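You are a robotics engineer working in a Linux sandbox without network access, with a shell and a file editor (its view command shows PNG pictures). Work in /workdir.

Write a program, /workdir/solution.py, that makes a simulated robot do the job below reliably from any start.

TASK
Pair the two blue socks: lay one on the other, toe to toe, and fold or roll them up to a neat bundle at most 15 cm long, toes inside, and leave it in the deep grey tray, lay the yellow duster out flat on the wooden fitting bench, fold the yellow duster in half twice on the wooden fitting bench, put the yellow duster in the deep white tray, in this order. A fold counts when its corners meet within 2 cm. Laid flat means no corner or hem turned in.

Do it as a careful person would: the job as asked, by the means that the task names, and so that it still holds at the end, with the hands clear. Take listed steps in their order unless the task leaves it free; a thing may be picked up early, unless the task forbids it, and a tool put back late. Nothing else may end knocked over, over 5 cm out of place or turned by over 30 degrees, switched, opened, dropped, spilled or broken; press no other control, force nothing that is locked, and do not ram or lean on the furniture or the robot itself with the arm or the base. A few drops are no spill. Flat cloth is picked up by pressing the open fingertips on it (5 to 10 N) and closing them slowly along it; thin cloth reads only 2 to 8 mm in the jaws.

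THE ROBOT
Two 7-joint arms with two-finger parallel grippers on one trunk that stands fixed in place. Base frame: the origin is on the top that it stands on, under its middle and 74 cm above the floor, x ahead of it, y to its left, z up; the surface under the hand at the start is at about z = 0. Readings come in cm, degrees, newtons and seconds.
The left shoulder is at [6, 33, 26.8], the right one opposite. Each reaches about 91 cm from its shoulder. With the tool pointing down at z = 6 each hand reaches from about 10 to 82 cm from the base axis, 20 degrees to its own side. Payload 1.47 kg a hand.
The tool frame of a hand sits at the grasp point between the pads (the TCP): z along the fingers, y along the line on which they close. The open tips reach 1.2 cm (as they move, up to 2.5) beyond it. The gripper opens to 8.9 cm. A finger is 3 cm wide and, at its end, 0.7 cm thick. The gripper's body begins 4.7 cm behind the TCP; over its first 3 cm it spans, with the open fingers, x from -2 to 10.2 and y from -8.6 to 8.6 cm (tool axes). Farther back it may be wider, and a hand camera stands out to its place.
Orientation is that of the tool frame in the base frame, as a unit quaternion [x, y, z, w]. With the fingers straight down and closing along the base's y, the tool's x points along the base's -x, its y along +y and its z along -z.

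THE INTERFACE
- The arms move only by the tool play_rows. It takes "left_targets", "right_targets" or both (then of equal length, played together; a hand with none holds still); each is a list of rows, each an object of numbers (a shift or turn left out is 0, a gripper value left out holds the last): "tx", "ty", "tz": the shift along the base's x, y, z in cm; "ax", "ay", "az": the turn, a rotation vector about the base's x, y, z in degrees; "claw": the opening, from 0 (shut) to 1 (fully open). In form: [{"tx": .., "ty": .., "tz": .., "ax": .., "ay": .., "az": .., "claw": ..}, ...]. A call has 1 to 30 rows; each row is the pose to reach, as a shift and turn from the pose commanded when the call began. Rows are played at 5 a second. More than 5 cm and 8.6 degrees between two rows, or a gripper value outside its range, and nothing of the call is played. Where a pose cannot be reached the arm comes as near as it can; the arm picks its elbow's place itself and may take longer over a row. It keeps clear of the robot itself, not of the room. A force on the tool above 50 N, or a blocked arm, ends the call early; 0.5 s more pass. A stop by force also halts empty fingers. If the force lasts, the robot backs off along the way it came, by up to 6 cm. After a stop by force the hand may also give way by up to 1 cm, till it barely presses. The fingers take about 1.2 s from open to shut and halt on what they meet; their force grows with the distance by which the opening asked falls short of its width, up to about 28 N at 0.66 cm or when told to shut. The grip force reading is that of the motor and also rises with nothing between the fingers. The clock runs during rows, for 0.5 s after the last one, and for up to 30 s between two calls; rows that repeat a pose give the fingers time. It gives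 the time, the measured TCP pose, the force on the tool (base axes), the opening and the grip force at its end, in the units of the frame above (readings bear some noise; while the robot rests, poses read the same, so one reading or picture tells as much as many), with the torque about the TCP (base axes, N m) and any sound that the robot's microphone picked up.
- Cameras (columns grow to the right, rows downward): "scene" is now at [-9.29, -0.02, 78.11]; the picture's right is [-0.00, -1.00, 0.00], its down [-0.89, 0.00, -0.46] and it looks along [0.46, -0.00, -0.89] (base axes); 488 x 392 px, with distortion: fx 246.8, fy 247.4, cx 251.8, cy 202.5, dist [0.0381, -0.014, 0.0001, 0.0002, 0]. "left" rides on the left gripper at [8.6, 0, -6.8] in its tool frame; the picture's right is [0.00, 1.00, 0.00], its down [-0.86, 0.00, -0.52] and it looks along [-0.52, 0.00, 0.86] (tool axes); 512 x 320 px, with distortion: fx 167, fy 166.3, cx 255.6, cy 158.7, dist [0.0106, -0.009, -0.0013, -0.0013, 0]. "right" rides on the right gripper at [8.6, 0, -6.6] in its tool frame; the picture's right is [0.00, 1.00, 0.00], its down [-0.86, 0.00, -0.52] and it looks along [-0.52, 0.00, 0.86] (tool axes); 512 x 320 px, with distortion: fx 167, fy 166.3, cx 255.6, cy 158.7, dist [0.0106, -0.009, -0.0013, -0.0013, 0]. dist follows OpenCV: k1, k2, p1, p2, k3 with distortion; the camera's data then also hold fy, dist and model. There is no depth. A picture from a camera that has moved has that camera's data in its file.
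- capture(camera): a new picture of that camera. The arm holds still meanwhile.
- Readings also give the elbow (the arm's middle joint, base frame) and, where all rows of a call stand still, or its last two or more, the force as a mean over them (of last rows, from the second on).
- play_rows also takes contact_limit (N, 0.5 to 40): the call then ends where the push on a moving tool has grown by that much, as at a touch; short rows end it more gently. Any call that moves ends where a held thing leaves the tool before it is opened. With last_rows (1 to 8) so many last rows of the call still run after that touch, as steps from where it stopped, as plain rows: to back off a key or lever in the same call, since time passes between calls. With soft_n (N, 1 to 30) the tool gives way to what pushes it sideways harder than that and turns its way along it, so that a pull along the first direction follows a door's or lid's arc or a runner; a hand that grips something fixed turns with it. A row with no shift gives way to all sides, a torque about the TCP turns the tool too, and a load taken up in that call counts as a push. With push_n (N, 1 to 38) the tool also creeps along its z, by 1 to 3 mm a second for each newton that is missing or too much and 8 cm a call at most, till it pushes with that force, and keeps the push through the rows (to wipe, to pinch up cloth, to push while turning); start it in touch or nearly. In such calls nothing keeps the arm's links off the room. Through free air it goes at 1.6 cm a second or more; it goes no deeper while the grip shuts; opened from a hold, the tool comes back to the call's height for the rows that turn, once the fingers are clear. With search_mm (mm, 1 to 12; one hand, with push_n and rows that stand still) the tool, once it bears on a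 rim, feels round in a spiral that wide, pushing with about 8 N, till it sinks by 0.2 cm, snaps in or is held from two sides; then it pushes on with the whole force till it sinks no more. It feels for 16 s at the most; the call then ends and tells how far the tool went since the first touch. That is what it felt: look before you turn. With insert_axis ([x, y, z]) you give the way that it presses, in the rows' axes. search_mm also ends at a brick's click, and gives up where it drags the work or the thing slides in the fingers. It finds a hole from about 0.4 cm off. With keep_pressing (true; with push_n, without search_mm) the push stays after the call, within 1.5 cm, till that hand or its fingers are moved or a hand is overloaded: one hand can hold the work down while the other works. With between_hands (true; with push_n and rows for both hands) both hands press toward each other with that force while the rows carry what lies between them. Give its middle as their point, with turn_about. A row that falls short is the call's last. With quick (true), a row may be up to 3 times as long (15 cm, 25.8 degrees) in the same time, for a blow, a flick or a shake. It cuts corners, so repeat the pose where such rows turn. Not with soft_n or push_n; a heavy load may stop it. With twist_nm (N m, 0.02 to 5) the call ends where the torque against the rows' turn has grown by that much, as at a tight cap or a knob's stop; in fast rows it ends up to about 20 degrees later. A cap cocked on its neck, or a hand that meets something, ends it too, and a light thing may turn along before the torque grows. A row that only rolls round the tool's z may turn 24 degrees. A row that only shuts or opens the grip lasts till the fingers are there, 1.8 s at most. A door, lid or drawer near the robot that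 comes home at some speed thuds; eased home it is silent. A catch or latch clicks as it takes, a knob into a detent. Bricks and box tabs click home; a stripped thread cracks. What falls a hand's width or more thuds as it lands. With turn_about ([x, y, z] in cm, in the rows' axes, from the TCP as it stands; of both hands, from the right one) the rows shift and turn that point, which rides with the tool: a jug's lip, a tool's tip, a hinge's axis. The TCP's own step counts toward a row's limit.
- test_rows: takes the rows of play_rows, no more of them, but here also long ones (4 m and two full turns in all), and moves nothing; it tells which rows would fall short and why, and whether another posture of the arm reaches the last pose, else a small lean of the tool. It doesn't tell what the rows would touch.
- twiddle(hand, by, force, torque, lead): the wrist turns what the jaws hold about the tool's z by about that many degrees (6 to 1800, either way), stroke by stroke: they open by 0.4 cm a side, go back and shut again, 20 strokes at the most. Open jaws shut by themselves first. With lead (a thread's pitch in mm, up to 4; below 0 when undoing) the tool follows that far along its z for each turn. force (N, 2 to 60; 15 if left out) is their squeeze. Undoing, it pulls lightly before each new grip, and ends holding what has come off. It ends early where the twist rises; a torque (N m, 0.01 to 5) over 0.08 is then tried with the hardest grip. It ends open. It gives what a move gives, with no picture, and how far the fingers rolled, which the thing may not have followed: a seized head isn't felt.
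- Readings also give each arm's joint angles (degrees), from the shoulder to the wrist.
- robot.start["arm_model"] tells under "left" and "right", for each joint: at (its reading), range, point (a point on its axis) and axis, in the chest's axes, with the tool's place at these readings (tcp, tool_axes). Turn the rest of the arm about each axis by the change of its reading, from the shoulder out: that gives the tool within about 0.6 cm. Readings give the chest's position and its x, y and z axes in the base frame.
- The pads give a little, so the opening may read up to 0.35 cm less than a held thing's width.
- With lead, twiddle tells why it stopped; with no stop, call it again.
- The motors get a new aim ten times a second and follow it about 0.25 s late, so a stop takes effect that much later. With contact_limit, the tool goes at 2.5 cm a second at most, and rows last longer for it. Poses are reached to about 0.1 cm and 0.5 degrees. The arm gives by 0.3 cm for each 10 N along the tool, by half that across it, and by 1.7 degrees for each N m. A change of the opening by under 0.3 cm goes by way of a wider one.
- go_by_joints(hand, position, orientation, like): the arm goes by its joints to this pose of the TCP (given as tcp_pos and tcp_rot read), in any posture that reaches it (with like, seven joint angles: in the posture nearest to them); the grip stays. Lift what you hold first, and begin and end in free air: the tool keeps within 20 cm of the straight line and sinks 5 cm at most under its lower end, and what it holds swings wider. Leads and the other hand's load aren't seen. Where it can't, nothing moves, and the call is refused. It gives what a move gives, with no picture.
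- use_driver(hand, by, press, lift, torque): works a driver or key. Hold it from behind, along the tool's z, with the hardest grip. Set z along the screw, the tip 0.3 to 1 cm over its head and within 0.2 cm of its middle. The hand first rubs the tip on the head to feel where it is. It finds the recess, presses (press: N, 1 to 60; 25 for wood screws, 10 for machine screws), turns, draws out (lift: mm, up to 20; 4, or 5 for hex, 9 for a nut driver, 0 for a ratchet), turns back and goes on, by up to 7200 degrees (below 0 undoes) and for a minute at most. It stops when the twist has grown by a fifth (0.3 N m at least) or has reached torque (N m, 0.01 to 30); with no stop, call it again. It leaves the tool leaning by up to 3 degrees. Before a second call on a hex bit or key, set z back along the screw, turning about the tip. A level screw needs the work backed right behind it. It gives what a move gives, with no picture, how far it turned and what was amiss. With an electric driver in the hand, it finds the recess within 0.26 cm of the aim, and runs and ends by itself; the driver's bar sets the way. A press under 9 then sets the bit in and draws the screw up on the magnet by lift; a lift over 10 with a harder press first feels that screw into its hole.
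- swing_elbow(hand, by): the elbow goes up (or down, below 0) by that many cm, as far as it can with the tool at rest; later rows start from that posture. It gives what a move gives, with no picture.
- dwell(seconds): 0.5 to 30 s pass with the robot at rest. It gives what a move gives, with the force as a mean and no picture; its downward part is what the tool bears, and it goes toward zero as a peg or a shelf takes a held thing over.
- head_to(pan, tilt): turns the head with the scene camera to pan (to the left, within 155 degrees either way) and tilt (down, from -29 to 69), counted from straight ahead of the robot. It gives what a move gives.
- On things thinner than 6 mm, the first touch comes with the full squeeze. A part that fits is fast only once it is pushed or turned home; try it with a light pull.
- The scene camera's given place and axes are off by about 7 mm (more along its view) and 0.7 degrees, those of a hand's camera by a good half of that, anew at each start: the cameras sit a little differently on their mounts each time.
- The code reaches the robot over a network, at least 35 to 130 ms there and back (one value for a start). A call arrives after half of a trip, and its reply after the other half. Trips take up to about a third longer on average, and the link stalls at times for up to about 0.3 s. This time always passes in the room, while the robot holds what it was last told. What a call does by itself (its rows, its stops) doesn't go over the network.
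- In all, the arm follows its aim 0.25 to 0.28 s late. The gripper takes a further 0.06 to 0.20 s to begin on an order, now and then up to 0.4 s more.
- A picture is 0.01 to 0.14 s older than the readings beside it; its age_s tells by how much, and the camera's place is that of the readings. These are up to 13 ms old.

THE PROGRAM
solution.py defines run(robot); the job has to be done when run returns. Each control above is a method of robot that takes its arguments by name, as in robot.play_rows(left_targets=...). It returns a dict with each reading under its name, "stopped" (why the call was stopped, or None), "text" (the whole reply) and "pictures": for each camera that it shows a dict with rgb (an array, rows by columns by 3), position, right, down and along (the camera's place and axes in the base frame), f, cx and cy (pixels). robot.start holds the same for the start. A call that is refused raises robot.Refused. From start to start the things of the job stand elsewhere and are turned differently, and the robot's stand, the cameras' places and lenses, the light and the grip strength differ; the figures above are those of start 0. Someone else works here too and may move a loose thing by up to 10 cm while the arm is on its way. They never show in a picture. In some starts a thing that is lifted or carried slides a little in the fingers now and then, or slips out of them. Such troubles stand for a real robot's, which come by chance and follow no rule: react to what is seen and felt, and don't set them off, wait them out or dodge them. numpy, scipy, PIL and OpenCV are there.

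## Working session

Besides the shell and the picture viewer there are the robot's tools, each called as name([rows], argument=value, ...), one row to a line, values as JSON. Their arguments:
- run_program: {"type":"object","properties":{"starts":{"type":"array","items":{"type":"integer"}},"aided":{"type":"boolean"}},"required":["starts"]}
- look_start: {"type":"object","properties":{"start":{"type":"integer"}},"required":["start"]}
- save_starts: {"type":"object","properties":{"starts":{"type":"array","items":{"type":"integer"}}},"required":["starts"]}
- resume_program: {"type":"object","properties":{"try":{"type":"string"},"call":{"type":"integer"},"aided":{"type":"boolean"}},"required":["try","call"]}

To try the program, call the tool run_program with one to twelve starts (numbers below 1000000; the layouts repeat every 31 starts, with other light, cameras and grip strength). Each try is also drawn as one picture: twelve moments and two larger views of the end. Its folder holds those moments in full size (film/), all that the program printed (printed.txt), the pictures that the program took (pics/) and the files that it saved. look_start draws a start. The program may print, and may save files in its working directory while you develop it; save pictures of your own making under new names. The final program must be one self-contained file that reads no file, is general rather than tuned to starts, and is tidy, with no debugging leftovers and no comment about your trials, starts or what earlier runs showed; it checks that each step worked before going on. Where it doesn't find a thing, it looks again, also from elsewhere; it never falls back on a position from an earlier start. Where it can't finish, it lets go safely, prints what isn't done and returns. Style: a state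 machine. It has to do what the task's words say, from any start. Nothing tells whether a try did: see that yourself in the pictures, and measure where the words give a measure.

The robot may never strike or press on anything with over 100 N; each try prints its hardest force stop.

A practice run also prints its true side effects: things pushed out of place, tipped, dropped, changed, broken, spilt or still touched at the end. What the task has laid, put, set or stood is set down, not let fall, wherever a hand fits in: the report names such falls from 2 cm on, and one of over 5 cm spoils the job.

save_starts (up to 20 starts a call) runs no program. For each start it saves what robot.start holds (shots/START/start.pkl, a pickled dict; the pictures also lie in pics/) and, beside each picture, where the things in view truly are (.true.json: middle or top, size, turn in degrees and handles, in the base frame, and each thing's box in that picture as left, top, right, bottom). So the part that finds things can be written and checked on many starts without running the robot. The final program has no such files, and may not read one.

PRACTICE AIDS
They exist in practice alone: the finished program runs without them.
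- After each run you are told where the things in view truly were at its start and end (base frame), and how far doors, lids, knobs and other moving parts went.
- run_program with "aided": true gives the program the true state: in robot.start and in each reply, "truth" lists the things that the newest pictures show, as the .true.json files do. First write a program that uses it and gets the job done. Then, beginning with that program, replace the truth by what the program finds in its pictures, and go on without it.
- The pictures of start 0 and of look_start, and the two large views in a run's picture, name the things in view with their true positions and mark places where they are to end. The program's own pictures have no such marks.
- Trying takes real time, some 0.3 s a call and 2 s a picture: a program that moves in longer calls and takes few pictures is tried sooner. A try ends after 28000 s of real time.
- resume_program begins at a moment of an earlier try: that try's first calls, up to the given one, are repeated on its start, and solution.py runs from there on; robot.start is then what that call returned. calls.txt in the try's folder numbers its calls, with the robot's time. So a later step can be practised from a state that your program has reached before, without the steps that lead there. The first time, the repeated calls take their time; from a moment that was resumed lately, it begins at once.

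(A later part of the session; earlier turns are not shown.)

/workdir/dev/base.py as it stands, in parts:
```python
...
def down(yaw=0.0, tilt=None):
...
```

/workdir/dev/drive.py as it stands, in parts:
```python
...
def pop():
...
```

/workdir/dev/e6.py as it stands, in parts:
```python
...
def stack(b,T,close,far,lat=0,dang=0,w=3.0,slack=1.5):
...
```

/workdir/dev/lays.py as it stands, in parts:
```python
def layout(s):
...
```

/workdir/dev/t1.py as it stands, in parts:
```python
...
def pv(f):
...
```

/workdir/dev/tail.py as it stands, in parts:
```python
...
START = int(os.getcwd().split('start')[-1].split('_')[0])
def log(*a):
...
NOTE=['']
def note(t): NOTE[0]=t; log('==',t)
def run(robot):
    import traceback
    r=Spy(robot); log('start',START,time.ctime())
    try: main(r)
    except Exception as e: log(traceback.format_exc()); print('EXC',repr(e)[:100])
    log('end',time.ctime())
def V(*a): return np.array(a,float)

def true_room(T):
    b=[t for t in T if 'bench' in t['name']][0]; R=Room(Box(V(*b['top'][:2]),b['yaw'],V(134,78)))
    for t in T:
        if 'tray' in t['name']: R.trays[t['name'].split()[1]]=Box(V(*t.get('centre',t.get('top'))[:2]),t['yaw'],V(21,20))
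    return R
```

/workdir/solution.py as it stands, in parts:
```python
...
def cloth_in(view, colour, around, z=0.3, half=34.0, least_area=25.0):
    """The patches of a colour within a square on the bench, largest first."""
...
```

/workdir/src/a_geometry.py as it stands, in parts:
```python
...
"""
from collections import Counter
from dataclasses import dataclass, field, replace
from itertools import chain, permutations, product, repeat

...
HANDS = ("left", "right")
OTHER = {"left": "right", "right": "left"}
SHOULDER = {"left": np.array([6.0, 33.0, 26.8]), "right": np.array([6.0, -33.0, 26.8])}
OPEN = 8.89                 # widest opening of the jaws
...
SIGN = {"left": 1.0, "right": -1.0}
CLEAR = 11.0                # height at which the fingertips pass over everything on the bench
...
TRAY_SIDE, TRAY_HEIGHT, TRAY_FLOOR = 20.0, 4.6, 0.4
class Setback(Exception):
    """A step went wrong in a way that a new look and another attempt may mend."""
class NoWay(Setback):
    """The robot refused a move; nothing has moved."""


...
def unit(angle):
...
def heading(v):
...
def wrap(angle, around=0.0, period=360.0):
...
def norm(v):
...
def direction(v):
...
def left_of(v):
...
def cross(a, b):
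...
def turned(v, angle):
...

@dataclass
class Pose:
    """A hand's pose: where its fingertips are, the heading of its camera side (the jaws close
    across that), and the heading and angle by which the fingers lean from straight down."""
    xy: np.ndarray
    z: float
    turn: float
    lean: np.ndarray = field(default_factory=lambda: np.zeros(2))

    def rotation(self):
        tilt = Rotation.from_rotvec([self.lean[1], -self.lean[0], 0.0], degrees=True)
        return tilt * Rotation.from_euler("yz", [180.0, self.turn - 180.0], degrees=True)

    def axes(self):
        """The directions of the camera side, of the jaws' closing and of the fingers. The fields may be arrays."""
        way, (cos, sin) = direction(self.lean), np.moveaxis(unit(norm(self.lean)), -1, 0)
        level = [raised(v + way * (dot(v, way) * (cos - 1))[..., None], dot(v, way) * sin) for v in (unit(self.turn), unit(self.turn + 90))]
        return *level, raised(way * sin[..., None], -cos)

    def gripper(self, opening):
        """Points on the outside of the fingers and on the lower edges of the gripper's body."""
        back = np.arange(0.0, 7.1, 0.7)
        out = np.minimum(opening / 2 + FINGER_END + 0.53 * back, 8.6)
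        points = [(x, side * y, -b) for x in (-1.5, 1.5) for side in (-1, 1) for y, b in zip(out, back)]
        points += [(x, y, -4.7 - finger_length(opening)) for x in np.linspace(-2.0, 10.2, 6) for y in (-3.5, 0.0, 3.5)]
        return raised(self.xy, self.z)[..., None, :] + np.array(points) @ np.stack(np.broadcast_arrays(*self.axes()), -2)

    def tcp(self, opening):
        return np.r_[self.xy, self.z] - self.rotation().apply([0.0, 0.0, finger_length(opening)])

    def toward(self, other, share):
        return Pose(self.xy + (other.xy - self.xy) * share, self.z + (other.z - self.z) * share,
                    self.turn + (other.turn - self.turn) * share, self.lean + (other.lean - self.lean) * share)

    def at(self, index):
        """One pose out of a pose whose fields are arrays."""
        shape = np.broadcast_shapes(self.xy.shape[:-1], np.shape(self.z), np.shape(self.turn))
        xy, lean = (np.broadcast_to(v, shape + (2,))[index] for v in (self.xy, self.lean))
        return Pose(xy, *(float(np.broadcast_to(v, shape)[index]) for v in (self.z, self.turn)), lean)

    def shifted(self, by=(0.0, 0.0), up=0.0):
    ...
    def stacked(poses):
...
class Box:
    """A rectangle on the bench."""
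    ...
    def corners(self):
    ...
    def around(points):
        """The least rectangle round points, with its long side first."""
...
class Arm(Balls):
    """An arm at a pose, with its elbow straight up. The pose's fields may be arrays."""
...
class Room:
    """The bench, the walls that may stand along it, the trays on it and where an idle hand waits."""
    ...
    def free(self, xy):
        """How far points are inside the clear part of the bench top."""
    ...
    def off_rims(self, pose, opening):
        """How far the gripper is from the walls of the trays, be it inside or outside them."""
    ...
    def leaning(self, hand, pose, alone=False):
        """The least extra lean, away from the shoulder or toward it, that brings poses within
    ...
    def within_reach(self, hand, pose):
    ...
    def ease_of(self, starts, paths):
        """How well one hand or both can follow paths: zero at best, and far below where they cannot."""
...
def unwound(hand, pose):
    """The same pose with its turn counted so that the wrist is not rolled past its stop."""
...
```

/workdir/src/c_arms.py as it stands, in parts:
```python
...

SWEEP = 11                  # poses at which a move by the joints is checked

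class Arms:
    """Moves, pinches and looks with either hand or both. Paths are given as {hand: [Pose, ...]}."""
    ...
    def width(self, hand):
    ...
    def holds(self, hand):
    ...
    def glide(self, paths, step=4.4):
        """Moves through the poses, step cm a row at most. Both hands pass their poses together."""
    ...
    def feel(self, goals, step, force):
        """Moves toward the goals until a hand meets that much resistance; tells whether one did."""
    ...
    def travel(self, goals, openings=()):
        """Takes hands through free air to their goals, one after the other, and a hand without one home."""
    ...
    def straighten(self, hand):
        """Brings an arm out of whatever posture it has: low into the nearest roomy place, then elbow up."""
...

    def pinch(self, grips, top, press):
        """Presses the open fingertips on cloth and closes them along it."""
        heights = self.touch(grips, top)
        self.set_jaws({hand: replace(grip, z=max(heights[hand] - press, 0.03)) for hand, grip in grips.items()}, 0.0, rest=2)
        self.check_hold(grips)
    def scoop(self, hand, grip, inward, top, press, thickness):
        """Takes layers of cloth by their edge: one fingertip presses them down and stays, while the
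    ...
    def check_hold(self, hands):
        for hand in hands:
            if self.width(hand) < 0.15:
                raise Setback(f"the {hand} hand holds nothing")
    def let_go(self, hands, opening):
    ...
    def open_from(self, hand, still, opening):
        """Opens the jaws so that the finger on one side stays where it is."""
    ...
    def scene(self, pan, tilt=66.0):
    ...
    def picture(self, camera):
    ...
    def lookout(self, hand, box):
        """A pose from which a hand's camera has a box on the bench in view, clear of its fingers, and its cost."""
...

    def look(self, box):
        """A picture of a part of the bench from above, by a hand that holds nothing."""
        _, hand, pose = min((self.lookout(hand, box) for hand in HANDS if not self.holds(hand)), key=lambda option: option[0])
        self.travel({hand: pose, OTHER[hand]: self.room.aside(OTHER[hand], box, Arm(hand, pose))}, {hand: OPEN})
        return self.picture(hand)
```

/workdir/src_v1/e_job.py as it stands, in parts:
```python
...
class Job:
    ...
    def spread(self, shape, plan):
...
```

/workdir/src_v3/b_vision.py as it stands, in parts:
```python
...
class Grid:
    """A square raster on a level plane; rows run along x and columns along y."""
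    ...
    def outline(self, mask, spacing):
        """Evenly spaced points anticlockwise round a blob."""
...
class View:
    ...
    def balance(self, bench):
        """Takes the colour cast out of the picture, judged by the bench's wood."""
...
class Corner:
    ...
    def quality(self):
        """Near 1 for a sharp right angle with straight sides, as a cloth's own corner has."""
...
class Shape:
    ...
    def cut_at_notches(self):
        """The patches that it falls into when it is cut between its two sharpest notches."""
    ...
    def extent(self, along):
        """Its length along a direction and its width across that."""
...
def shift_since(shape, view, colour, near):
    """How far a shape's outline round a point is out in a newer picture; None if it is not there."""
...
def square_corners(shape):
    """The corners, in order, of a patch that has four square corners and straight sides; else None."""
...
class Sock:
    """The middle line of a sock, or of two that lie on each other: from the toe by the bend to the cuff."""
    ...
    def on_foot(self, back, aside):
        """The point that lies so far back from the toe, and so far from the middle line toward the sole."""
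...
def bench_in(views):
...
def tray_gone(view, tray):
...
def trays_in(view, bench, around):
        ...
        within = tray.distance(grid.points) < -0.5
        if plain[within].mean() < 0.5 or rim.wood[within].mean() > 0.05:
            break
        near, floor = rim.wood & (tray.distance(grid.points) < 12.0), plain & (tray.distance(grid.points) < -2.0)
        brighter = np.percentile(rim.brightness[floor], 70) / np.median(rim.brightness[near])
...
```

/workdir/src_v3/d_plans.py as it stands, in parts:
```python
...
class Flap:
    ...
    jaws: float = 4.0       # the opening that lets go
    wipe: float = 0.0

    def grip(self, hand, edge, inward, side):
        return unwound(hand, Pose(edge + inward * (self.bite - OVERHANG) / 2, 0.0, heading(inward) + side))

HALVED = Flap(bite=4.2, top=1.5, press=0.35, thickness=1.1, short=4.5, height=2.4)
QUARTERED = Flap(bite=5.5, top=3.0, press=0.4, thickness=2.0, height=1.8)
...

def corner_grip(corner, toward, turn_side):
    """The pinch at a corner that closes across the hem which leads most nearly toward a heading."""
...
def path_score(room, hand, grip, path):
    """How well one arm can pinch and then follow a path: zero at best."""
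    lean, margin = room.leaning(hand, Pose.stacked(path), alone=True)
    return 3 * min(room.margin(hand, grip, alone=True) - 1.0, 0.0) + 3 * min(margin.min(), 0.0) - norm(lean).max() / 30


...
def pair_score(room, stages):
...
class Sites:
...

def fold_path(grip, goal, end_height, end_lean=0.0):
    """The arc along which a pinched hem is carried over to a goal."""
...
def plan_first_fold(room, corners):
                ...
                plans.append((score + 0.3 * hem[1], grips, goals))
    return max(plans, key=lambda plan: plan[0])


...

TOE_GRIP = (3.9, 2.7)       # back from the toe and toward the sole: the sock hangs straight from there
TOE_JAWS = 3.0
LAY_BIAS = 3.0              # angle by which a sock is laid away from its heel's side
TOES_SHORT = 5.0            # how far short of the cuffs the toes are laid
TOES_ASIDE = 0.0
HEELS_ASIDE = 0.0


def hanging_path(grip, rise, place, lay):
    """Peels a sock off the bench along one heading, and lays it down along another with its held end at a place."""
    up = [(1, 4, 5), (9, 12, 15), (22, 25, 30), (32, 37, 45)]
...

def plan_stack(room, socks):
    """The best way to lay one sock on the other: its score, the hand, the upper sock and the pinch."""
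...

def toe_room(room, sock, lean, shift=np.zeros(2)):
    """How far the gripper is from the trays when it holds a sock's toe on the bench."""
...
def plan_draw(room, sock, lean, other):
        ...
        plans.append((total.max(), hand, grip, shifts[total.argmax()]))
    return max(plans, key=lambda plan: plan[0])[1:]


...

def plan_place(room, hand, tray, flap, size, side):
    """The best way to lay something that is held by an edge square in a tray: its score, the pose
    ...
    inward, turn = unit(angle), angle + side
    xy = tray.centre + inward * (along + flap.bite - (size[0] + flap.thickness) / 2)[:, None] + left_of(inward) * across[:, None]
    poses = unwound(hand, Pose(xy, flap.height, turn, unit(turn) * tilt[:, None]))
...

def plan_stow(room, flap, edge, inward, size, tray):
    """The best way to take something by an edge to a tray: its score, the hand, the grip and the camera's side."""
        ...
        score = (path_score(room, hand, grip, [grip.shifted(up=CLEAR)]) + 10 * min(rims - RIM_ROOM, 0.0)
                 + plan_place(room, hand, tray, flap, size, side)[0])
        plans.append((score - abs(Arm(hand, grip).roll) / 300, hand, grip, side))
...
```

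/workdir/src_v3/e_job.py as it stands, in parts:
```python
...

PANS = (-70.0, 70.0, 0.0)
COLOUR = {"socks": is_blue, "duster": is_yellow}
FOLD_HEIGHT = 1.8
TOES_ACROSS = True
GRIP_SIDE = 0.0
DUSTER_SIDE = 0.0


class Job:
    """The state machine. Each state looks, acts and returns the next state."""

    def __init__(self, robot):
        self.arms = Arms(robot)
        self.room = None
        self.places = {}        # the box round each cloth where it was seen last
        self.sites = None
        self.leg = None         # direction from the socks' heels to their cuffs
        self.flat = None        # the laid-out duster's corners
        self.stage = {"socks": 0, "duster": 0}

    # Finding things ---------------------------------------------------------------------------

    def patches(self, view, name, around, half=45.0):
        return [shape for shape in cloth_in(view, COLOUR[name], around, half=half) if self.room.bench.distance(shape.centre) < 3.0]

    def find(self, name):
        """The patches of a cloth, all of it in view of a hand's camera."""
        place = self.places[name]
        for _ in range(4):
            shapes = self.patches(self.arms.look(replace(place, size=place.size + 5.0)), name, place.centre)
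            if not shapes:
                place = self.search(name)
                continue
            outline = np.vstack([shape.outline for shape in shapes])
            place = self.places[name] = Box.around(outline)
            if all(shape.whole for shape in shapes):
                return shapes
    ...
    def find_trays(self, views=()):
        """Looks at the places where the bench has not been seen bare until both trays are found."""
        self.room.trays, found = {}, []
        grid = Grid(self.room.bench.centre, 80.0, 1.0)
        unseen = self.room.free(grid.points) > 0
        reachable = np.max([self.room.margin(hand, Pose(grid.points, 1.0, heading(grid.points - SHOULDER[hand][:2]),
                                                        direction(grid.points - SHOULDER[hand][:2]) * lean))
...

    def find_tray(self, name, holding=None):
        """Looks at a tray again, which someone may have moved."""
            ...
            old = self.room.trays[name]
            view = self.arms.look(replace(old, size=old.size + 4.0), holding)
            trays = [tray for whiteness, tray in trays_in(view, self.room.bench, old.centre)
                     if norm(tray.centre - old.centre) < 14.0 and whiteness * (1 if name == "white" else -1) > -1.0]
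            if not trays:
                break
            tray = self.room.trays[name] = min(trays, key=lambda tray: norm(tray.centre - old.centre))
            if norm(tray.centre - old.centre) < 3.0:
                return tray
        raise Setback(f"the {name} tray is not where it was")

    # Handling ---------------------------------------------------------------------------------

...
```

```bash
cd /workdir && python - <<'EOF'
p='/workdir/src/a_geometry.py'; s=open(p).read()
s=s.replace("from collections import Counter\n","from collections import Counter\nfrom contextlib import suppress\n")
s=s.replace('''    """The robot refused a move; nothing has moved."""
''','''    """A move was refused; nothing has moved."""


def best(options):
    """The option with the highest score, which is its first entry."""
    option = max(options, key=lambda option: option[0], default=None)
    if option is None:
        raise Setback("there is no way to take the cloth")
    return option
''')
open(p,'w').write(s)

p='/workdir/src/c_arms.py'; s=open(p).read()
a=s.index("    def look(self")
s=s[:a]+'''    def look(self, box):
        """A picture of a part of the bench from above; by the hand that is holding something, if one is."""
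        holding = [hand for hand in HANDS if self.holds(hand)]
        _, hand, pose = min((self.lookout(hand, box) for hand in holding or HANDS), key=lambda option: option[0])
        self.travel({hand: pose, OTHER[hand]: self.room.aside(OTHER[hand], box, Arm(hand, pose))}, {} if holding else {hand: OPEN})
        return self.picture(hand)
'''
open(p,'w').write(s)

p='/workdir/src/b_vision.py'; s=open(p).read()
s=s.replace("        if plain[within].mean() < 0.5 or rim.wood[within].mean() > 0.05:","        if plain[within].mean() < max(0.5 * (~rim.cloth[within]).mean(), 0.15) or rim.wood[within].mean() > 0.05:")
s=s.replace("        near, floor = rim.wood & (tray.distance(grid.points) < 12.0), plain & (tray.distance(grid.points) < -2.0)","        near, floor = rim.wood & (tray.distance(grid.points) < 12.0), plain & (tray.distance(grid.points) < -2.0)")
open(p,'w').write(s)

p='/workdir/src/d_plans.py'; s=open(p).read()
a=s.index("HALVED = Flap"); b=s.index("def corner_grip")
s=s[:a]+'''HALVED = Flap(bite=5.0, top=1.5, press=0.35, thickness=1.1, short=5.2, height=2.4)
QUARTERED = Flap(bite=5.5, top=3.0, press=0.4, thickness=2.0, height=1.8)
TOES = Flap(bite=4.0, top=1.8, press=0.3, thickness=0.6, short=4.0, height=2.0, lean=30.0)
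HEELS = Flap(bite=5.5, top=3.0, press=0.35, thickness=1.0, short=3.5, height=3.0, lean=20.0)
BUNDLE = Flap(bite=6.5, top=4.0, press=0.5, thickness=1.8, height=2.2)


'''+s[b:]
s=s.replace("    wipe: float = 0.0\n","    wipe: float = 0.0\n    aside: float = 0.0\n")
s=s.replace('''    lean, margin = room.leaning(hand, Pose.stacked(path), alone=True)
    return 3 * min(room.margin(hand, grip, alone=True) - 1.0, 0.0) + 3 * min(margin.min(), 0.0) - norm(lean).max() / 30
''','''    return 3 * min(room.margin(hand, grip, alone=True) - 1.0, 0.0) + room.ease_of({hand: grip}, {hand: path})
''')
a=s.index("@dataclass\nclass Spread"); b=s.index("def fold_path")
s=s[:a]+'''@dataclass
class Spread:
    """How to take the duster by two corners and lay it out."""
    grips: dict
    turns: dict
    centre: np.ndarray
    ahead: np.ndarray
    across: np.ndarray
    height: float = HANG    # at which it is carried there

    def held(self, along, z, gap):
        return {hand: Pose(self.centre + self.ahead * along + self.across * SIGN[hand] * gap / 2, z, self.turns[hand]) for hand in HANDS}

    def hanging(self, gap):
        return self.held(-SIDE / 2 - RUN_UP, HANG, gap)

    def carry(self, grips):
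        """The paths from the pinches to where the duster hangs."""
        hem = grips["left"].xy - grips["right"].xy
        gap, swing = norm(hem) - 1.0, wrap(heading(self.across) - heading(hem))
        hang, paths = self.hanging(gap), {hand: [] for hand in HANDS}
        for share, z in ((0.0, 3.0), (0.4, min(self.height, HANG - 5.0)), (0.7, self.height), (1.0, self.height), (1.0, HANG)):
            poses = {hand: grips[hand].toward(hang[hand], share) for hand in HANDS}
            middle = (poses["left"].xy + poses["right"].xy) / 2
            for hand in HANDS:
                paths[hand].append(Pose(middle + unit(heading(hem) + share * swing) * SIGN[hand] * gap / 2, z, poses[hand].turn))
        return paths

    def lay(self, gap):
        """The paths that trail the hanging duster onto the bench."""
        start, end = -SIDE / 2 - RUN_UP, SIDE / 2 - 1.5
        steps = ((start + 3.0, HANG - 4.5), (end - 17.0, 17.0), (end - 3.0, 3.5), (end, 0.9))
        return {hand: [self.held(along, z, gap)[hand] for along, z in steps] for hand in HANDS}

    def ease(self, room):
        carry, lay, taut = self.carry(self.grips), self.lay(SIDE - 3.0), self.hanging(SIDE - 1.0)
        return room.ease_of(self.grips, {hand: [*carry[hand], taut[hand], *lay[hand]] for hand in HANDS}) - (HANG - self.height) / 10


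def spreads(room, sites, corners):
    """The most promising ways to lay the duster out by the corner for each hand, each as its rough
    score, the part of it that does not depend on the arms' reach, and the plan."""
    hem = direction(corners["left"].xy - corners["right"].xy)
    swing = wrap(heading(sites.across) - heading(hem))
    body = np.sign(cross(hem, corners["left"].inward + corners["right"].inward))
    flipped = body * cross(sites.across, sites.ahead) > 0
    for sides in ((-1, -1), (1, -1), (1, 1), (-1, 1)):
        grips = {hand: unwound(hand, corner_grip(corners[hand], -SIGN[hand] * hem, side)) for hand, side in zip(HANDS, sides)}
        pinch = pair_score(room, [grips])
        if pinch < -4:
            continue
        turns = {hand: wrap(heading(sites.across), grips[hand].turn + swing, 180.0) for hand in HANDS}
        ways = Spread(grips, turns, sites.centre, sites.ahead, sites.across)
        hang = ways.hanging(norm(grips["left"].xy - grips["right"].xy) - 1.0)
        halfway = {hand: replace(grips[hand].toward(hang[hand], 0.4), z=CLEAR) for hand in HANDS}
        merit = (pinch + sites.score + 10 * corners["left"].quality() * corners["right"].quality()
                 - 4.0 * flipped - np.abs(swing) / 90 - norm(hang["left"].xy - grips["left"].xy) / 60)
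        score = merit + 2 * pair_score(room, [grips, halfway, hang, ways.held(SIDE / 2 - 1.5, 1.0, SIDE - 2 * SIDE_IN)])
        for i in np.argsort(-score)[:4]:
            yield score[i], merit[i], Spread(grips, {hand: turns[hand][i] for hand in HANDS}, sites.centre[i], sites.ahead[i], sites.across[i])


def plan_spread(room, sites, corners):
    """The best way to lay the duster out by two corners that seem to share a hem; None if there is none."""
    ways = []
    for left, right in permutations([corner for corner in corners if corner.quality() > 0.2], 2):
        hem = left.xy - right.xy
        skew = max(abs(wrap(heading(left.inward) - heading(-hem))), abs(wrap(heading(right.inward) - heading(hem))))
        same_side = cross(hem, left.inward) * cross(hem, right.inward) > 0
        if 19 < norm(hem) < 33 and direction(hem)[1] > 0.1 and same_side and skew < 100:
            ways += spreads(room, sites, {"left": left, "right": right})
    plans = []
    for _, merit, plan in sorted(ways, key=lambda way: -way[0])[:8]:
        for height in (HANG, 22.0, 15.0):
            ease = replace(plan, height=height).ease(room)
            if ease > -3.5 and merit > -9.0:
                plans.append((merit + 2 * ease, replace(plan, height=height)))
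                break
    return best(plans)[1] if plans else None


'''+s[b:]
s=s.replace("    return max(plans, key=lambda plan: plan[0])\n","    return best(plans)\n").replace("    return max(plans, key=lambda plan: plan[0])[1:]\n","    return best(plans)[1:]\n")
a=s.index("TOE_GRIP = "); b=s.index("def hanging_path")
s=s[:a]+'''TOE_GRIP = (3.9, 2.7)       # back from the toe and toward the sole: the sock hangs straight from there
TOE_JAWS = 3.0
TOE_SHRINK = 0.6            # by which the pinch leaves a toe shorter
LAY_BIAS = 0.0              # angle by which a sock is laid away from its heel's side
TOES_SHORT = 6.0            # how far short of the cuffs the toes are laid
TOES_ASIDE = 0.0
HEELS_ASIDE = 0.0


'''+s[b:]
a=s.index("def plan_stack"); b=s.index("def toe_room")
s=s[:a]+'''@dataclass
class Stack:
    """How one hand lays the upper sock on the lower."""
    hand: str
    grip: Pose
    upper: Sock
    lower: Sock

    def path(self, grip):
        upper, lower = self.upper, self.lower
        place = Pose(lower.on_foot(*TOE_GRIP) + lower.foot * TOE_SHRINK, 0.0, grip.turn + wrap(heading(lower.chord) - heading(upper.chord)))
        return hanging_path(grip, heading(upper.chord), place, heading(lower.chord) - lower.heel_side * LAY_BIAS)

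    def cramped(self, room):
        """The socks whose toes lie too near a tray, each with the hand's lean there and the other sock."""
        ends = ((self.lower, 20.0, self.upper), (self.upper, 0.0, self.lower))
        return [(sock, lean, other) for sock, lean, other in ends if toe_room(room, sock, lean) < RIM_ROOM]


def plan_stack(room, socks):
    """The best way to lay one sock on the other."""
    plans = []
    for hand, side, (upper, lower) in product(HANDS, (-90, 90), (socks, socks[::-1])):
        plan = Stack(hand, unwound(hand, Pose(upper.on_foot(*TOE_GRIP), 0.0, heading(upper.chord) + side)), upper, lower)
        score = path_score(room, hand, plan.grip, plan.path(plan.grip)) + min(room.free(lower.shape.outline).min(), 6.0) / 2
        plans.append((score - abs(Arm(hand, plan.grip).roll) / 300, plan))
    return best(plans)[1]


def plan_lay_out(room, end, inward, sock):
    """The best way to take a sock by an end and lay it out where it lay before: the hand, the pinch and the path."""
    plans = []
    for hand, side in product(HANDS, (-90, 90)):
        grip = unwound(hand, Pose(end + inward * 2.5, 0.0, heading(inward) + side))
        place = Pose(sock.on_foot(*TOE_GRIP), 0.0, grip.turn + wrap(heading(sock.chord) - heading(inward)))
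        path = hanging_path(grip, heading(inward), place, heading(sock.chord))
        plans.append((path_score(room, hand, grip, path) + 10 * min(room.off_rims(grip, TOE_JAWS), 0.0), hand, grip, path))
    return best(plans)[1:]


'''+s[b:]
s+='''

def plan_lift(room, xy, opening):
    """The best hand and pinch for lifting cloth straight up from a point."""
    plans = []
    for hand in HANDS:
        grips = unwound(hand, Pose(xy, 0.0, np.arange(0.0, 360.0, 15.0)))
        score = (3 * np.minimum(room.margin(hand, grips, alone=True), 1.0) + 10 * np.minimum(room.off_rims(grips, opening), RIM_ROOM)
                 - np.abs(Arm(hand, grips).roll) / 300)
        plans.append((score.max(), hand, grips.at(score.argmax())))
    return best(plans)[1:]


def plan_rest(room, hand, near, z):
    """The pose at a height over the clear place near a point on which a hand can best set cloth down."""
    xy = Grid(near, 60.0, 3.0).points.reshape(-1, 2)
    poses = Pose(xy, 1.0, heading(xy - SHOULDER[hand][:2]))
    margin = np.minimum(room.margin(hand, poses, alone=True), room.leaning(hand, replace(poses, z=z), alone=True)[1])
    return replace(poses.at(np.argmax(np.minimum(room.free(xy), 14.0) + 5 * np.minimum(margin, 0.5) - norm(xy - near) / 10)), z=z)
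'''
open(p,'w').write(s)

p='/workdir/src/e_job.py'; s=open(p).read()
a=s.index("PANS = "); b=s.index("    # Finding things")
s=s[:a]+'''PANS = (-70.0, 70.0, 0.0)
COLOUR = {"socks": is_blue, "duster": is_yellow}
FOLD_HEIGHT = 1.8
BUNDLE_LENGTH = 15.0
FLAT_AREA = 780.0           # the least that the duster covers when nothing of it is turned in
FRESH_STARTS = 3            # how often a badly folded duster is opened again
ATTEMPTS = {"survey": 3, "draw_sock": 5, "lay_out_sock": 4, "stack_socks": 4, "fold_toes": 3, "fold_heels": 3, "stow_socks": 4,
            "drag_duster": 14, "spread_duster": 12, "fold_in_half": 6, "fold_in_quarter": 6, "stow_duster": 6, "lift_out_duster": 4}
SETBACKS = 15
STEPS = ("pairing the socks", "folding the socks to a bundle", "leaving the bundle in the grey tray", "laying the duster out flat",
         "folding the duster in half", "folding it in half again", "putting it in the white tray")


class Job:
    """The state machine. Each state returns the next one. The states that act are followed by an
    inspection, which judges from a new picture how far the work has really come."""

    def __init__(self, robot):
        self.arms = Arms(robot)
        self.room = None
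        self.inspection = self.survey
        self.done = 0           # how many of the steps have been seen to be done
        self.flaws = []         # what was left short of what is asked
        self.places = {}        # the box round each cloth where it is expected
        self.shapes = []        # the patches of the cloth that was looked at last
        self.sock_area = self.sock_length = None
        self.stack = None
        self.leg = None         # direction from the socks' heels to their cuffs
        self.instep = 1.0
        self.sites = self.spread = None
        self.corners = []       # of the duster, to take it by
        self.hem = self.side = None     # the laid-out duster's measures along its first crease and across it
        self.folds = []         # the direction in which each of its folds went
        self.fresh_starts = 0

'''+s[b:]
s=s.replace("def find_tray(self, name, holding=None):","def find_tray(self, name):").replace("self.arms.look(replace(old, size=old.size + 4.0), holding)","self.arms.look(replace(old, size=old.size + 4.0))")
s=s.replace("""            if not trays:
                break
            tray = self""","""            if not trays:
                self.find_trays()
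                continue
            tray = self""")
s=s.replace('raise Setback(f"the {name} tray is not where it was")','raise Setback(f"no clear view of the {name} tray")')
s=s.replace("        self.room.trays, found = {}, []\n        grid = Grid(self.room.bench.centre, 80.0, 1.0)\n        unseen = self.room.free(grid.points) > 0\n","        found, grid = [], Grid(self.room.bench.centre, 80.0, 1.0)\n        unseen = Room(self.room.bench).free(grid.points) > 0\n")
a=s.index("    # Handling ---")
s=s[:a]+'''    def in_tray(self, name):
        return self.find_tray(name).distance(self.shapes[0].outline).max() < 0.8

    # Handling ---------------------------------------------------------------------------------

    def reach_for(self, name, shape, grips, opening):
        """Brings the hands over their grips; returns the grips as corrected by a close look."""
        self.arms.travel(grips, {hand: opening for hand in grips})
        shifts = {hand: shift_since(shape, self.arms.picture(hand), COLOUR[name], grip.xy) for hand, grip in grips.items()}
        if any(shift is None for shift in shifts.values()):
            raise Setback(f"the {name} moved")
        return {hand: grip.shifted(shifts[hand]) for hand, grip in grips.items()}

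    def take(self, name, shape, grips, opening, top=1.0):
        grips = self.reach_for(name, shape, grips, opening)
        self.arms.pinch(grips, top)
        return grips

    def take_edge(self, name, flap, hand, grip, inward):
        grip = self.reach_for(name, self.shapes[0], {hand: grip}, flap.bite + OVERHANG)[hand]
        self.arms.scoop(hand, grip, inward, flap.top, flap.press, flap.thickness)

    def trail(self, hand, path):
        """Takes a pinched sock along a hanging path and lets it go."""
        for part, step in ((path[:4], 3.5), (path[4:5], 2.0), (path[5:], 2.5)):
            self.arms.glide({hand: part}, step)
            self.arms.check_hold([hand])
        self.arms.let_go([hand], TOE_JAWS)

    def fold_over(self, name, flap, edge, inward, place):
        """Carries the layers at an edge over to a place."""
        _, hand, grip, goal = plan_flap(self.room, flap, edge, inward, place)
        self.take_edge(name, flap, hand, grip, inward)
        self.arms.glide({hand: fold_path(self.arms.pose(hand), goal, flap.height, flap.lean)}, 2.0)
        self.arms.check_hold([hand])
        self.arms.open_from(hand, inward if flap.lean > 10 else -inward, flap.jaws)
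        pose = self.arms.pose(hand).shifted(inward * flap.wipe)
        if flap.wipe:
            self.arms.glide({hand: [pose]}, 1.0)
        back = -pose.axes()[2] * 4.0
        self.arms.glide({hand: [pose.shifted(back[:2], back[2]), replace(pose.shifted(back[:2], 9.0), lean=np.zeros(2))]}, 2.0)

    def stow(self, name, flap, inward, tray_name, aside=0.0):
        """Takes a folded cloth by an edge and lays it in a tray; returns the angle by which it was turned."""
        size, tray = self.shapes[0].extent(inward), self.room.trays[tray_name]
        hanging = size[0] - flap.bite
        _, hand, grip, side = plan_stow(self.room, flap, self.shapes[0].end(-inward) + left_of(inward) * aside, inward, size, tray, aside)
        self.take_edge(name, flap, hand, grip, inward)
        self.arms.glide({hand: lay_path(replace(self.arms.pose(hand), lean=np.zeros(2)), inward, hanging)[-2::-1]}, 1.5)
        for _ in range(3):
            _, place, lying = plan_place(self.room, hand, tray, flap, size, side, aside)
            path = lay_path(place, lying, hanging)
            self.arms.travel({hand: path[0].shifted(up=TRAY_HEIGHT)})
            self.arms.check_hold([hand])
            if not tray_gone(self.arms.picture(hand), tray):
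                self.places[name] = tray
                self.arms.glide({hand: path}, 1.5)
                self.arms.open_from(hand, lying, flap.jaws)
                self.arms.glide({hand: [self.arms.pose(hand).shifted(up=up) for up in (4.0, 10.0)]}, 2.0)
                return heading(lying) - heading(inward)
            tray = self.find_tray(tray_name)
        raise Setback(f"the {tray_name} tray is not where it was seen")

    def put_down(self):
        """Sets whatever the hands hold down on the bench, and lets go."""
        shut = [hand for hand in HANDS if self.arms.holds(hand)]
        holding = [hand for hand in shut if self.arms.width(hand) > EMPTY]
        with suppress(Setback):
            if len(holding) == 1 and self.arms.pose(holding[0]).z > CLEAR:
                pose = self.arms.pose(holding[0])
                self.arms.travel({holding[0]: plan_rest(self.room, holding[0], pose.xy, pose.z)})
        with suppress(Setback):
            if holding:
                self.arms.feel({hand: self.room.within_reach(hand, replace(self.arms.pose(hand), z=1.5)) for hand in holding}, 0.5, 4.0)
        with suppress(Setback):
            if shut:
                self.arms.let_go(shut, 4.5)

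    # States: the survey and the socks ---------------------------------------------------------

    def survey(self):
        views = [self.arms.scene(pan) for pan in PANS]
        bench = bench_in(views)
        if bench is None:
            raise Setback("the bench cannot be found")
        self.room = self.arms.room = Room(bench)
        for view in views:
            view.balance(bench)
        for hand in HANDS:
            self.arms.straighten(hand)
        self.places = {name: self.search(name, views) for name in COLOUR}
        self.find_trays(views)
        return self.inspect_socks

    def inspect_socks(self):
        self.inspection = self.inspect_socks
        self.shapes = self.find("socks")
        singles = (self.shapes if len(self.shapes) > 1 else self.shapes[0].cut_at_notches())[:2]
        area, length = sum(shape.area for shape in self.shapes), self.shapes[0].box.size[0]
        if self.stack is None:
            self.sock_area, self.sock_length = area / 2, max(single.box.size[0] for single in singles)
        if len(self.shapes) > 1 or area > 1.25 * self.sock_area or length > self.sock_length + 3.0:
            self.done = 0
            if len(singles) < 2 or any(single.area < 0.8 * self.sock_area or single.box.size[0] < 0.85 * self.sock_length for single in singles):
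                return self.lay_out_sock
            self.stack = plan_stack(self.room, [Sock(single) for single in singles])
            return self.draw_sock if self.stack.cramped(self.room) else self.stack_socks
        self.done = 1
        if length > 0.8 * self.sock_length:
            return self.fold_toes
        stowed = length < TRAY_SIDE and self.in_tray("grey")
        if length > BUNDLE_LENGTH + 2.0 and not stowed:
            return self.fold_heels
        self.done = 2
        if not stowed:
            return self.stow_socks
        if length > BUNDLE_LENGTH + 0.5:
            self.flaws.append(f"the socks' bundle is {length:.0f} cm long")
        self.done = 3
        return self.inspect_duster

    def draw_sock(self):
        """Draws a sock's toe away from a tray, so that the hand fits in."""
        sock, lean, other = self.stack.cramped(self.room)[0]
        hand, grip, shift = plan_draw(self.room, sock, lean, other)
        grip = self.take("socks", sock.shape, {hand: grip}, TOE_JAWS)[hand]
        self.arms.glide({hand: [grip.shifted(up=1.5), grip.shifted(shift, 1.5), grip.shifted(shift, 0.8)]}, 1.2)
        self.arms.let_go([hand], TOE_JAWS + 1.0)
        return self.inspect_socks

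    def lay_out_sock(self):
        """Takes a sock that lies crumpled or askew by its farthest end, and lays it out beside the other again."""
        if self.stack is None:
            raise Setback("the two socks cannot be told apart")
        distance = self.stack.lower.shape.distance
        shape = max(self.shapes, key=lambda shape: distance(shape.outline).max())
        end = shape.outline[distance(shape.outline).argmax()]
        inward = direction(shape.points[norm(shape.points - end) < 7.0].mean(axis=0) - end)
        hand, grip, path = plan_lay_out(self.room, end, inward, self.stack.upper)
        self.take("socks", shape, {hand: grip}, TOE_JAWS, 2.5)
        self.places["socks"] = Box.around(np.vstack([self.stack.upper.shape.outline, self.stack.lower.shape.outline]))
        self.trail(hand, path)
        return self.inspect_socks

    def stack_socks(self):
        plan = self.stack
        grip = self.take("socks", plan.upper.shape, {plan.hand: plan.grip}, TOE_JAWS)[plan.hand]
        self.leg = plan.lower.leg
        self.trail(plan.hand, plan.path(grip))
        return self.inspect_socks

    def fold_toes(self):
        pair = Sock(self.shapes[0], self.leg)
        self.leg, self.instep = pair.leg, -pair.heel_side
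        place = pair.cuff - pair.leg * TOES_SHORT + left_of(pair.leg) * self.instep * TOES_ASIDE
        self.fold_over("socks", TOES, pair.toe, direction(place - pair.toe), place)
        return self.inspect_socks

    def fold_heels(self):
        shape = self.shapes[0]
        leg = self.leg = unit(wrap(shape.box.angle, heading(self.leg), 180.0))
        self.fold_over("socks", HEELS, shape.end(-leg), leg, shape.end(leg) + left_of(leg) * self.instep * HEELS_ASIDE)
        return self.inspect_socks

    def stow_socks(self):
        self.leg = turned(self.leg, self.stow("socks", BUNDLE, self.leg, "grey"))
        return self.inspect_socks

    # States: the duster -----------------------------------------------------------------------

    def inspect_duster(self):
        self.inspection = self.inspect_duster
        self.shapes = self.find("duster")
        shape = self.shapes[0]
        self.corners = square_corners(shape)
        if self.corners and shape.area > FLAT_AREA and shape.box.size[1] > 0.9 * shape.box.size[0]:
            self.done, self.folds = 4, []
            return self.fold_in_half
        stowed = shape.area < TRAY_SIDE ** 2 and self.in_tray("white") if len(self.folds) == 2 else False
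        if len(self.folds) == 2 and self.fold_counts(shape, 1):
            self.folds.pop()
        if self.folds and (self.fold_counts(shape, len(self.folds)) or self.accept(shape)):
            self.done = 4 + len(self.folds) + stowed
            return None if stowed else self.stow_duster if len(self.folds) == 2 else self.fold_in_quarter
        self.done = 3
        if self.room.trays["white"].distance(shape.centre) < 0:
            return self.lift_out_duster
        self.corners = shape.corners()
        if self.folds:
            self.fresh_starts += 1
            self.corners = [corner for corner in self.corners if all((corner.xy - shape.centre) @ over > 0 for over in self.folds)] or self.corners
            self.folds = []
        self.sites = self.sites or Sites(self.room)
        self.spread = plan_spread(self.room, self.sites, self.corners)
        return self.spread_duster if self.spread else self.drag_duster

    def fold_counts(self, shape, folds):
        """Whether the duster's outline is that of so many good folds."""
        over = unit(wrap(shape.box.angle, heading(self.folds[0]), 90.0))
        expected = np.array([self.side / 2 + 0.4, self.hem / folds + 0.5 * folds])
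        return np.abs(shape.extent(over) - expected).max() < 1.3 and shape.area > 0.92 * shape.box.size.prod()

    def accept(self, shape):
        """When no fresh start is left, a fold that is out is noted and kept."""
        if self.fresh_starts < FRESH_STARTS or shape.area > 1.3 * self.hem * self.side / 2 ** len(self.folds):
            return False
        self.flaws.append("the duster's corners may be more than 2 cm apart")
        return True

    def lift_out_duster(self):
        shape = self.shapes[0]
        hand, grip = plan_lift(self.room, shape.centre, CORNER_JAWS)
        self.fresh_starts += bool(self.folds)
        self.folds = []
        self.arms.travel({hand: grip}, {hand: CORNER_JAWS})
        self.arms.pinch({hand: grip}, TRAY_HEIGHT)
        self.arms.glide({hand: [grip.shifted(up=HANG - 3.0)]}, 2.5)
        rest = plan_rest(self.room, hand, self.sites.centre[self.sites.score.argmax()], HANG - 3.0)
        self.places["duster"] = Box(rest.xy, 0.0, np.full(2, SIDE))
        self.arms.travel({hand: rest})
        self.put_down()
        return self.inspect_duster

    def drag_duster(self):
        """Pulls the duster along by a corner, which opens it and shows its other corners."""
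        shape = self.shapes[0]
        plans = [(plan_drag(self.room, corner), corner) for corner in self.corners]
        _, hand, grip, end = best((score + 8 * corner.quality() - 8 * (corner.quality() < 0.02), *plan) for (score, *plan), corner in plans)
        grip = self.take("duster", shape, {hand: grip}, CORNER_JAWS, 2.0)[hand]
        length, way = norm(end.xy - grip.xy), direction(end.xy - grip.xy)
        self.places["duster"] = Box(end.xy - 14.0 * way, heading(way), np.array([34.0, 26.0]))
        pull = [replace(end, xy=grip.xy + way * along, z=6.0) for along in (10.0, length - 5.0)]
        self.arms.glide({hand: [grip.shifted(up=3.0), *pull, end]}, 3.5)
        self.arms.let_go([hand], CORNER_JAWS + 0.5)
        return self.inspect_duster

    def spread_duster(self):
        """Holds the duster up by two corners, draws its hem taut and trails it onto the bench."""
        plan = self.spread
        grips = self.take("duster", self.shapes[0], plan.grips, CORNER_JAWS, 1.5)
        self.places["duster"] = Box(plan.centre, heading(plan.ahead), np.full(2, SIDE))
        self.arms.glide(plan.carry(grips), 3.5)
        self.arms.check_hold(HANDS)
        self.arms.feel({hand: self.room.within_reach(hand, pose) for hand, pose in plan.hanging(SIDE + 4.0).items()}, 0.2, 2.5)
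        gap = norm(self.arms.pose("left").xy - self.arms.pose("right").xy) - 0.4
        self.arms.glide({hand: [pose] for hand, pose in plan.hanging(gap).items()}, 2.5)
        self.arms.glide(plan.lay(gap), 2.5)
        self.arms.let_go(HANDS, CORNER_JAWS + 0.5)
        return self.inspect_duster

    def fold_in_half(self):
        shape = self.shapes[0]
        _, grips, goals = plan_first_fold(self.room, self.corners)
        grips = self.take("duster", shape, grips, CORNER_JAWS)
        hem = direction(grips["left"].xy - grips["right"].xy)
        over = direction(goals["left"] - grips["left"].xy)
        self.hem, self.side = shape.extent(hem)
        self.folds = [over]
        paths = {hand: fold_path(grips[hand], goals[hand], FOLD_HEIGHT) for hand in HANDS}
        self.arms.glide({hand: [pose.shifted(-0.3 * SIGN[hand] * hem) for pose in path[:-1]] + path[-1:] for hand, path in paths.items()}, 2.5)
        self.arms.let_go(HANDS, CORNER_JAWS + 0.5)
        self.places["duster"] = Box(shape.centre + 7.0 * over, heading(hem), np.array([SIDE, SIDE / 2]))
        return self.inspect_duster

    def fold_in_quarter(self):
        shape = self.shapes[0]
        aside = self.folds[0] * HALVED.aside
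        _, over = best((plan_flap(self.room, HALVED, shape.end(-over) + aside, over, shape.end(over) + aside)[0], over)
                       for over in unit(shape.box.angle + np.array([0.0, 180.0])))
        self.folds.append(over)
        self.fold_over("duster", HALVED, shape.end(-over) + aside, over, shape.end(over) + aside)
        self.places["duster"] = Box(shape.centre + 7.0 * over, shape.box.angle, np.full(2, SIDE / 2))
        return self.inspect_duster

    def stow_duster(self):
        """Carries the duster by its open edge, where the jaws keep its corners together."""
        inward = unit(wrap(self.shapes[0].box.angle, heading(-self.folds[1]), 90.0))
        swing = self.stow("duster", QUARTERED, inward, "white", QUARTERED.aside * np.sign(cross(inward, self.folds[0])))
        self.folds = [turned(over, swing) for over in self.folds]
        return self.inspect_duster
'''
open(p,'w').write(s)

p='/workdir/src/d_plans.py'; s=open(p).read()
s=s.replace("def plan_place(room, hand, tray, flap, size, side):","def plan_place(room, hand, tray, flap, size, side, aside):").replace("left_of(inward) * across[:, None]","left_of(inward) * (across + aside)[:, None]")
s=s.replace("def plan_stow(room, flap, edge, inward, size, tray):","def plan_stow(room, flap, edge, inward, size, tray, aside):").replace("plan_place(room, hand, tray, flap, size, side)[0]","plan_place(room, hand, tray, flap, size, side, aside)[0]")
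open(p,'w').write(s)
p='/workdir/src/c_arms.py'; s=open(p).read()
s=s.replace("    def pinch(self, grips, top, press):","    def pinch(self, grips, top):").replace("z=max(heights[hand] - press, 0.03)) for hand, grip in grips.items()}, 0.0, rest=2)","z=max(heights[hand] - PRESS, 0.03)) for hand, grip in grips.items()}, 0.0, rest=2)")
s=s.replace("if self.width(hand) < 0.15:","if self.width(hand) < EMPTY:")
s=s.replace("SWEEP = 11 ","PRESS = 0.45                # how far a pinch presses beyond the first touch\nEMPTY = 0.15                # shut jaws that read less hold nothing\nSWEEP = 11 ")
open(p,'w').write(s)
open('/workdir/src/z_run.py','w').write('''

def run(robot):
    job = Job(robot)
    state, attempts, setbacks = job.survey, Counter(), []
    while state:
        name = state.__name__
        attempts[name] += 1
        if attempts[name] > ATTEMPTS.get(name, np.inf) or len(setbacks) > SETBACKS:
            print(f"Giving up at {name}." + (f" Last setback: {setbacks[-1]}." if setbacks else ""))
            break
        try:
            state = state()
        except (Setback, ValueError) as setback:
            setbacks.append(setback)
            job.put_down()
            state = job.inspection
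    with suppress(Setback):
        if job.room:
            job.arms.travel({})
    undone = [*STEPS[job.done:], *dict.fromkeys(job.flaws)]
    print("Not done: " + "; ".join(undone) + "." if undone else "The job is done.")
''')
EOF
cat dev/build.sh; grep -n "reach_for\|def take" src/e_job.py | head -3
```

```text
#!/bin/bash
cd /workdir; cat src/[a-y]_*.py "$@" > solution.py; python -m py_compile solution.py && wc -l solution.py
121:    def reach_for(self, name, shape, grips, opening):
129:    def take(self, name, shape, grips, opening, top=1.0):
130:        grips = self.reach_for(name, shape, grips, opening)
```

```bash
cd /workdir && python - <<'EOF'
p='/workdir/src/z_run.py'; s=open(p).read()
s=s.replace("""    with suppress(Setback):
        if job.room:
            job.arms.travel({})
""","")
open(p,'w').write(s)
p='/workdir/src/e_job.py'; s=open(p).read()
s=s.replace("""        self.trail(plan.hand, plan.path(grip))
""","""        self.trail(plan.hand, plan.path(grip))
        self.places["socks"] = plan.lower.shape.box
""")
s=s.replace("""direction(place - pair.toe), place)
""","""direction(place - pair.toe), place)
        self.places["socks"] = Box((pair.bend + pair.cuff) / 2, heading(pair.leg), np.array([24.0, 12.0]))
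""")
s=s.replace("shape.area > 0.92 * shape.box.size.prod()","shape.area > 0.88 * shape.box.size.prod()")
open(p,'w').write(s)
p='/workdir/dev/tail.py'; s=open(p).read()
s=s.replace("def run(robot):","real_run=globals().get('run')\ndef run(robot):")
open(p,'w').write(s)
EOF
cat > dev/build.sh <<'EOF'
#!/bin/bash
cd /workdir; cat src/[a-z]_*.py "$@" > solution.py; python -m py_compile solution.py && wc -l solution.py
EOF
cat > dev/hooks.py <<'EOF'

import traceback
LAST=['']; FORCE=[None]; PEEK=[True]
STAGE={'stack_socks':1,'fold_toes':2,'fold_heels':3,'stow_socks':4,'fold_in_half':1,'fold_in_quarter':2,'stow_duster':3}
def hook(name):
    f=getattr(Job,name)
    def g(J):
        if name.startswith('inspect'): note(f'{name}{STAGE.get(LAST[0],0) if (name[8:]=="socks")==("sock" in LAST[0] or LAST[0] in("fold_toes","fold_heels")) else 0}')
        else: note(name); LAST[0]=name
        t=time.process_time()
        try: nxt=f(J)
        except Exception as e:
            log('SETBACK',e)
            if not isinstance(e,Setback): log(traceback.format_exc())
            raise
        log('CPU %.1f'%(time.process_time()-t))
        if name=='survey' and 'truth' in J.arms.robot.start:
            R=true_room(J.arms.robot.start['truth']); log('ROOM',J.room.wall_offsets-R.wall_offsets,[(k,round(float(norm(t.centre-R.trays[k].centre)),1)) for k,t in J.room.trays.items() if k in R.trays])
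        if name=='inspect_duster' and J.spread and nxt==J.spread_duster: log('SPREAD',J.spread.centre,heading(J.spread.ahead),J.spread.height)
        if name.startswith('inspect') and FORCE[0]: nxt=FORCE[0](J,nxt)
        return nxt
    g.__name__=name; setattr(Job,name,g)
for _n in [*ATTEMPTS,'inspect_socks','inspect_duster']: hook(_n)
_find=Job.find
def find(J,name):
    S=_find(J,name)
    if name=='duster' and J.folds: log('AX',(S[0].box.centre.round(1).tolist(),round(float(S[0].box.angle),1),round(float(heading(J.folds[-1])),1),round(float(heading(J.folds[0])),1),round(float(J.hem),1),round(float(J.side),1)))
    log('SEEN',[(round(s.area),s.box.size.round(1).tolist(),round(float(norm(s.outline[::3,None]-s.outline[::3]).max()),1)) for s in S]); return S
Job.find=find
_ft=Job.find_tray
def find_tray(J,name):
    old=NOTE[0]; NOTE[0]='tray'
    try: t=_ft(J,name)
    finally: NOTE[0]=old
    log('TRAY',name,t.centre.round(1),t.angle); return t
Job.find_tray=find_tray
_scoop,_open=Arms.scoop,Arms.open_from
def scoop(A,hand,*a):
    _scoop(A,hand,*a); log('HELD',A.width(hand))
    if PEEK[0] and 'duster' in NOTE[0] or 'quarter' in NOTE[0] and PEEK[0]: A.picture(hand)
def open_from(A,hand,*a):
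    p=PEEK[0] and ('duster' in NOTE[0] or 'quarter' in NOTE[0])
    if p: A.picture(hand)
    _open(A,hand,*a)
    if p: A.picture(hand)
Arms.scoop,Arms.open_from=scoop,open_from
def setvar(v):
    log('VAR',v)
    for k,x in v.items():
        if isinstance(x,dict): globals()[k].__dict__.update(x)
        else: globals()[k]=x
EOF
sed -n '/^def true_room/,/^    return R/p' dev/drive.py >> dev/hooks.py
cat > dev/e16.py <<'EOF'
def main(r):
    import json
    Q=eval(open('/workdir/dev/plan.txt').read())[START]
    setvar(Q.pop(0)); global FRESH_STARTS
    FRESH_STARTS=99
    for k in ATTEMPTS: ATTEMPTS[k]+=3
    quarters=[0]
    def force(J,nxt):
        if nxt==J.fold_in_quarter and Q and 'REDO1' in Q[0]:
            del Q[0]['REDO1']; log('FORCED restart from half'); J.hem=99; return J.inspect_duster
        if nxt==J.fold_in_half and quarters[0]:
            if not Q or r.t>800: return None
            setvar(Q.pop(0)); quarters[0]=0
        if nxt==J.fold_in_quarter: quarters[0]=1
        if nxt==J.stow_duster and globals().get('REDO2'):
            globals()['REDO2']=0; log('FORCED restart from quarter'); J.hem=99; return J.inspect_duster
        if nxt is None and Q and r.t<680: return J.lift_out_duster
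        if nxt and r.t>950 or (quarters[0] and not Q and nxt in(J.lift_out_duster,J.drag_duster,J.spread_duster)): return None
        return nxt
    FORCE[0]=force; real_run(r)
EOF
python - <<'EOF'
H=lambda **k:dict(HALVED=dict(dict(wipe=0,aside=0,height=2.4,jaws=4),**k))
h=[H(bite=4.2,lean=0,short=5),H(bite=5,lean=0,short=5.6),H(bite=6,lean=0,short=6.3),H(bite=5,lean=25,short=5.2,jaws=5,height=3),H(bite=5,lean=45,short=4.5,jaws=3.5,height=2.3),H(bite=6,lean=45,short=5.2,jaws=3.5,height=2.3),
   H(bite=5,lean=0,short=5.6,aside=2),H(bite=5,lean=45,short=4.5,jaws=3.5,height=2.3,aside=2)]
q=[dict(QUARTERED=dict(bite=b,aside=a)) for b,a in((5.5,0),(6.5,0),(5.5,2),(4.5,0),(6.5,2))]
socks=[dict(LAY_BIAS=lb,TOES_ASIDE=ta,HEELS_ASIDE=ha,HEELS=dict(lean=hl,short=hs),BUNDLE=dict(bite=bb)) for lb,ta,ha,hl,hs,bb in
 [(0,0,0,20,3.5,6.5),(0,-1.5,0,0,4,8),(-1,-1.5,0,35,3,6.5),(1,-2.5,0,20,3.5,8),(0,-1.5,1,20,3.5,5),(0,-1.5,-1,0,4,6.5)]]
starts=[5,24,3,10,2,13,0,1,8,11,15,20]; P={}; n=0
for i,s in enumerate(starts):
    P[s]=[]
    for c in range(3):
        v={**h[(i+c*3)%8],**q[n%5]}; n+=1
        if c==0: v.update(socks[i%6])
        if c==1 and i%3==0: v['REDO2']=1
        if c==1 and i%3==1: v['REDO1']=1
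        P[s].append(v)
open('/workdir/dev/plan.txt','w').write(repr(P))
EOF
dev/build.sh dev/tail.py dev/hooks.py dev/e16.py; cat > dev/t_spread.py <<'EOF'
exec(open('/workdir/dev/t1.py').read()); exec(open('/workdir/dev/lays.py').read())
import time,os
for s in map(int,sys.argv[1:]):
    R=layout(s%31); t=time.time(); S=Sites(R); print(s,'sites',len(S.score),'%.1fs'%(time.time()-t))
    for f in views(s,'*inspect_duster0',os.environ.get('R','027')):
        v=pv(f); sh=cloth_in(v,is_yellow,v.position[:2],half=45)
        if not sh or not sh[0].whole or sh[0].area>780: continue
        t=time.time(); p=plan_spread(R,S,sh[0].corners())
        print('  ',os.path.basename(f)[:3],round(sh[0].area),p and (p.centre,round(heading(p.ahead)),p.height,round(p.ease(R),1)),'%.1fs'%(time.time()-t))
EOF
python dev/t_spread.py 5 24 3 2 0 1 16
```

```text
1972 solution.py
5 sites 500 0.9s
   112 301 None 0.0s
   124 536 None 0.0s
   136 422 (array([62., 29.]), 142, 30.0, np.float64(-1.7)) 2.3s
   154 442 (array([62., 29.]), 142, 30.0, np.float64(-1.7)) 2.0s
   172 257 None 0.0s
24 sites 500 2.0s
   098 259 None 0.0s
   137 450 (array([56., 23.]), 158, 30.0, np.float64(-1.7)) 1.6s
   156 356 (array([60., 23.]), -22, 30.0, np.float64(-0.3)) 1.8s
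3 sites 500 2.2s
   127 264 None 0.0s
   141 457 (array([48., 19.]), 172, 30.0, np.float64(-0.5)) 0.6s
   162 745 (array([54., 21.]), -38, 30.0, np.float64(0.0)) 1.9s
2 sites 500 8.7s
   140 258 None 0.0s
   152 455 (array([38., 27.]), 165, 30.0, np.float64(-0.4)) 1.4s
0 sites 500 5.2s
   123 257 None 0.0s
   137 483 (array([ 38., -23.]), -158, 30.0, np.float64(-0.3)) 0.8s
1 sites 500 5.1s
   111 259 None 0.0s
   123 476 (array([38., -1.]), -158, 30.0, np.float64(-0.3)) 0.7s
16 sites 500 8.9s
   111 257 None 0.0s
   123 472 (array([38., 25.]), 165, 30.0, np.float64(-0.4)) 1.3s
   142 731 (array([42., 25.]), -8, 30.0, np.float64(0.0)) 1.6s
```

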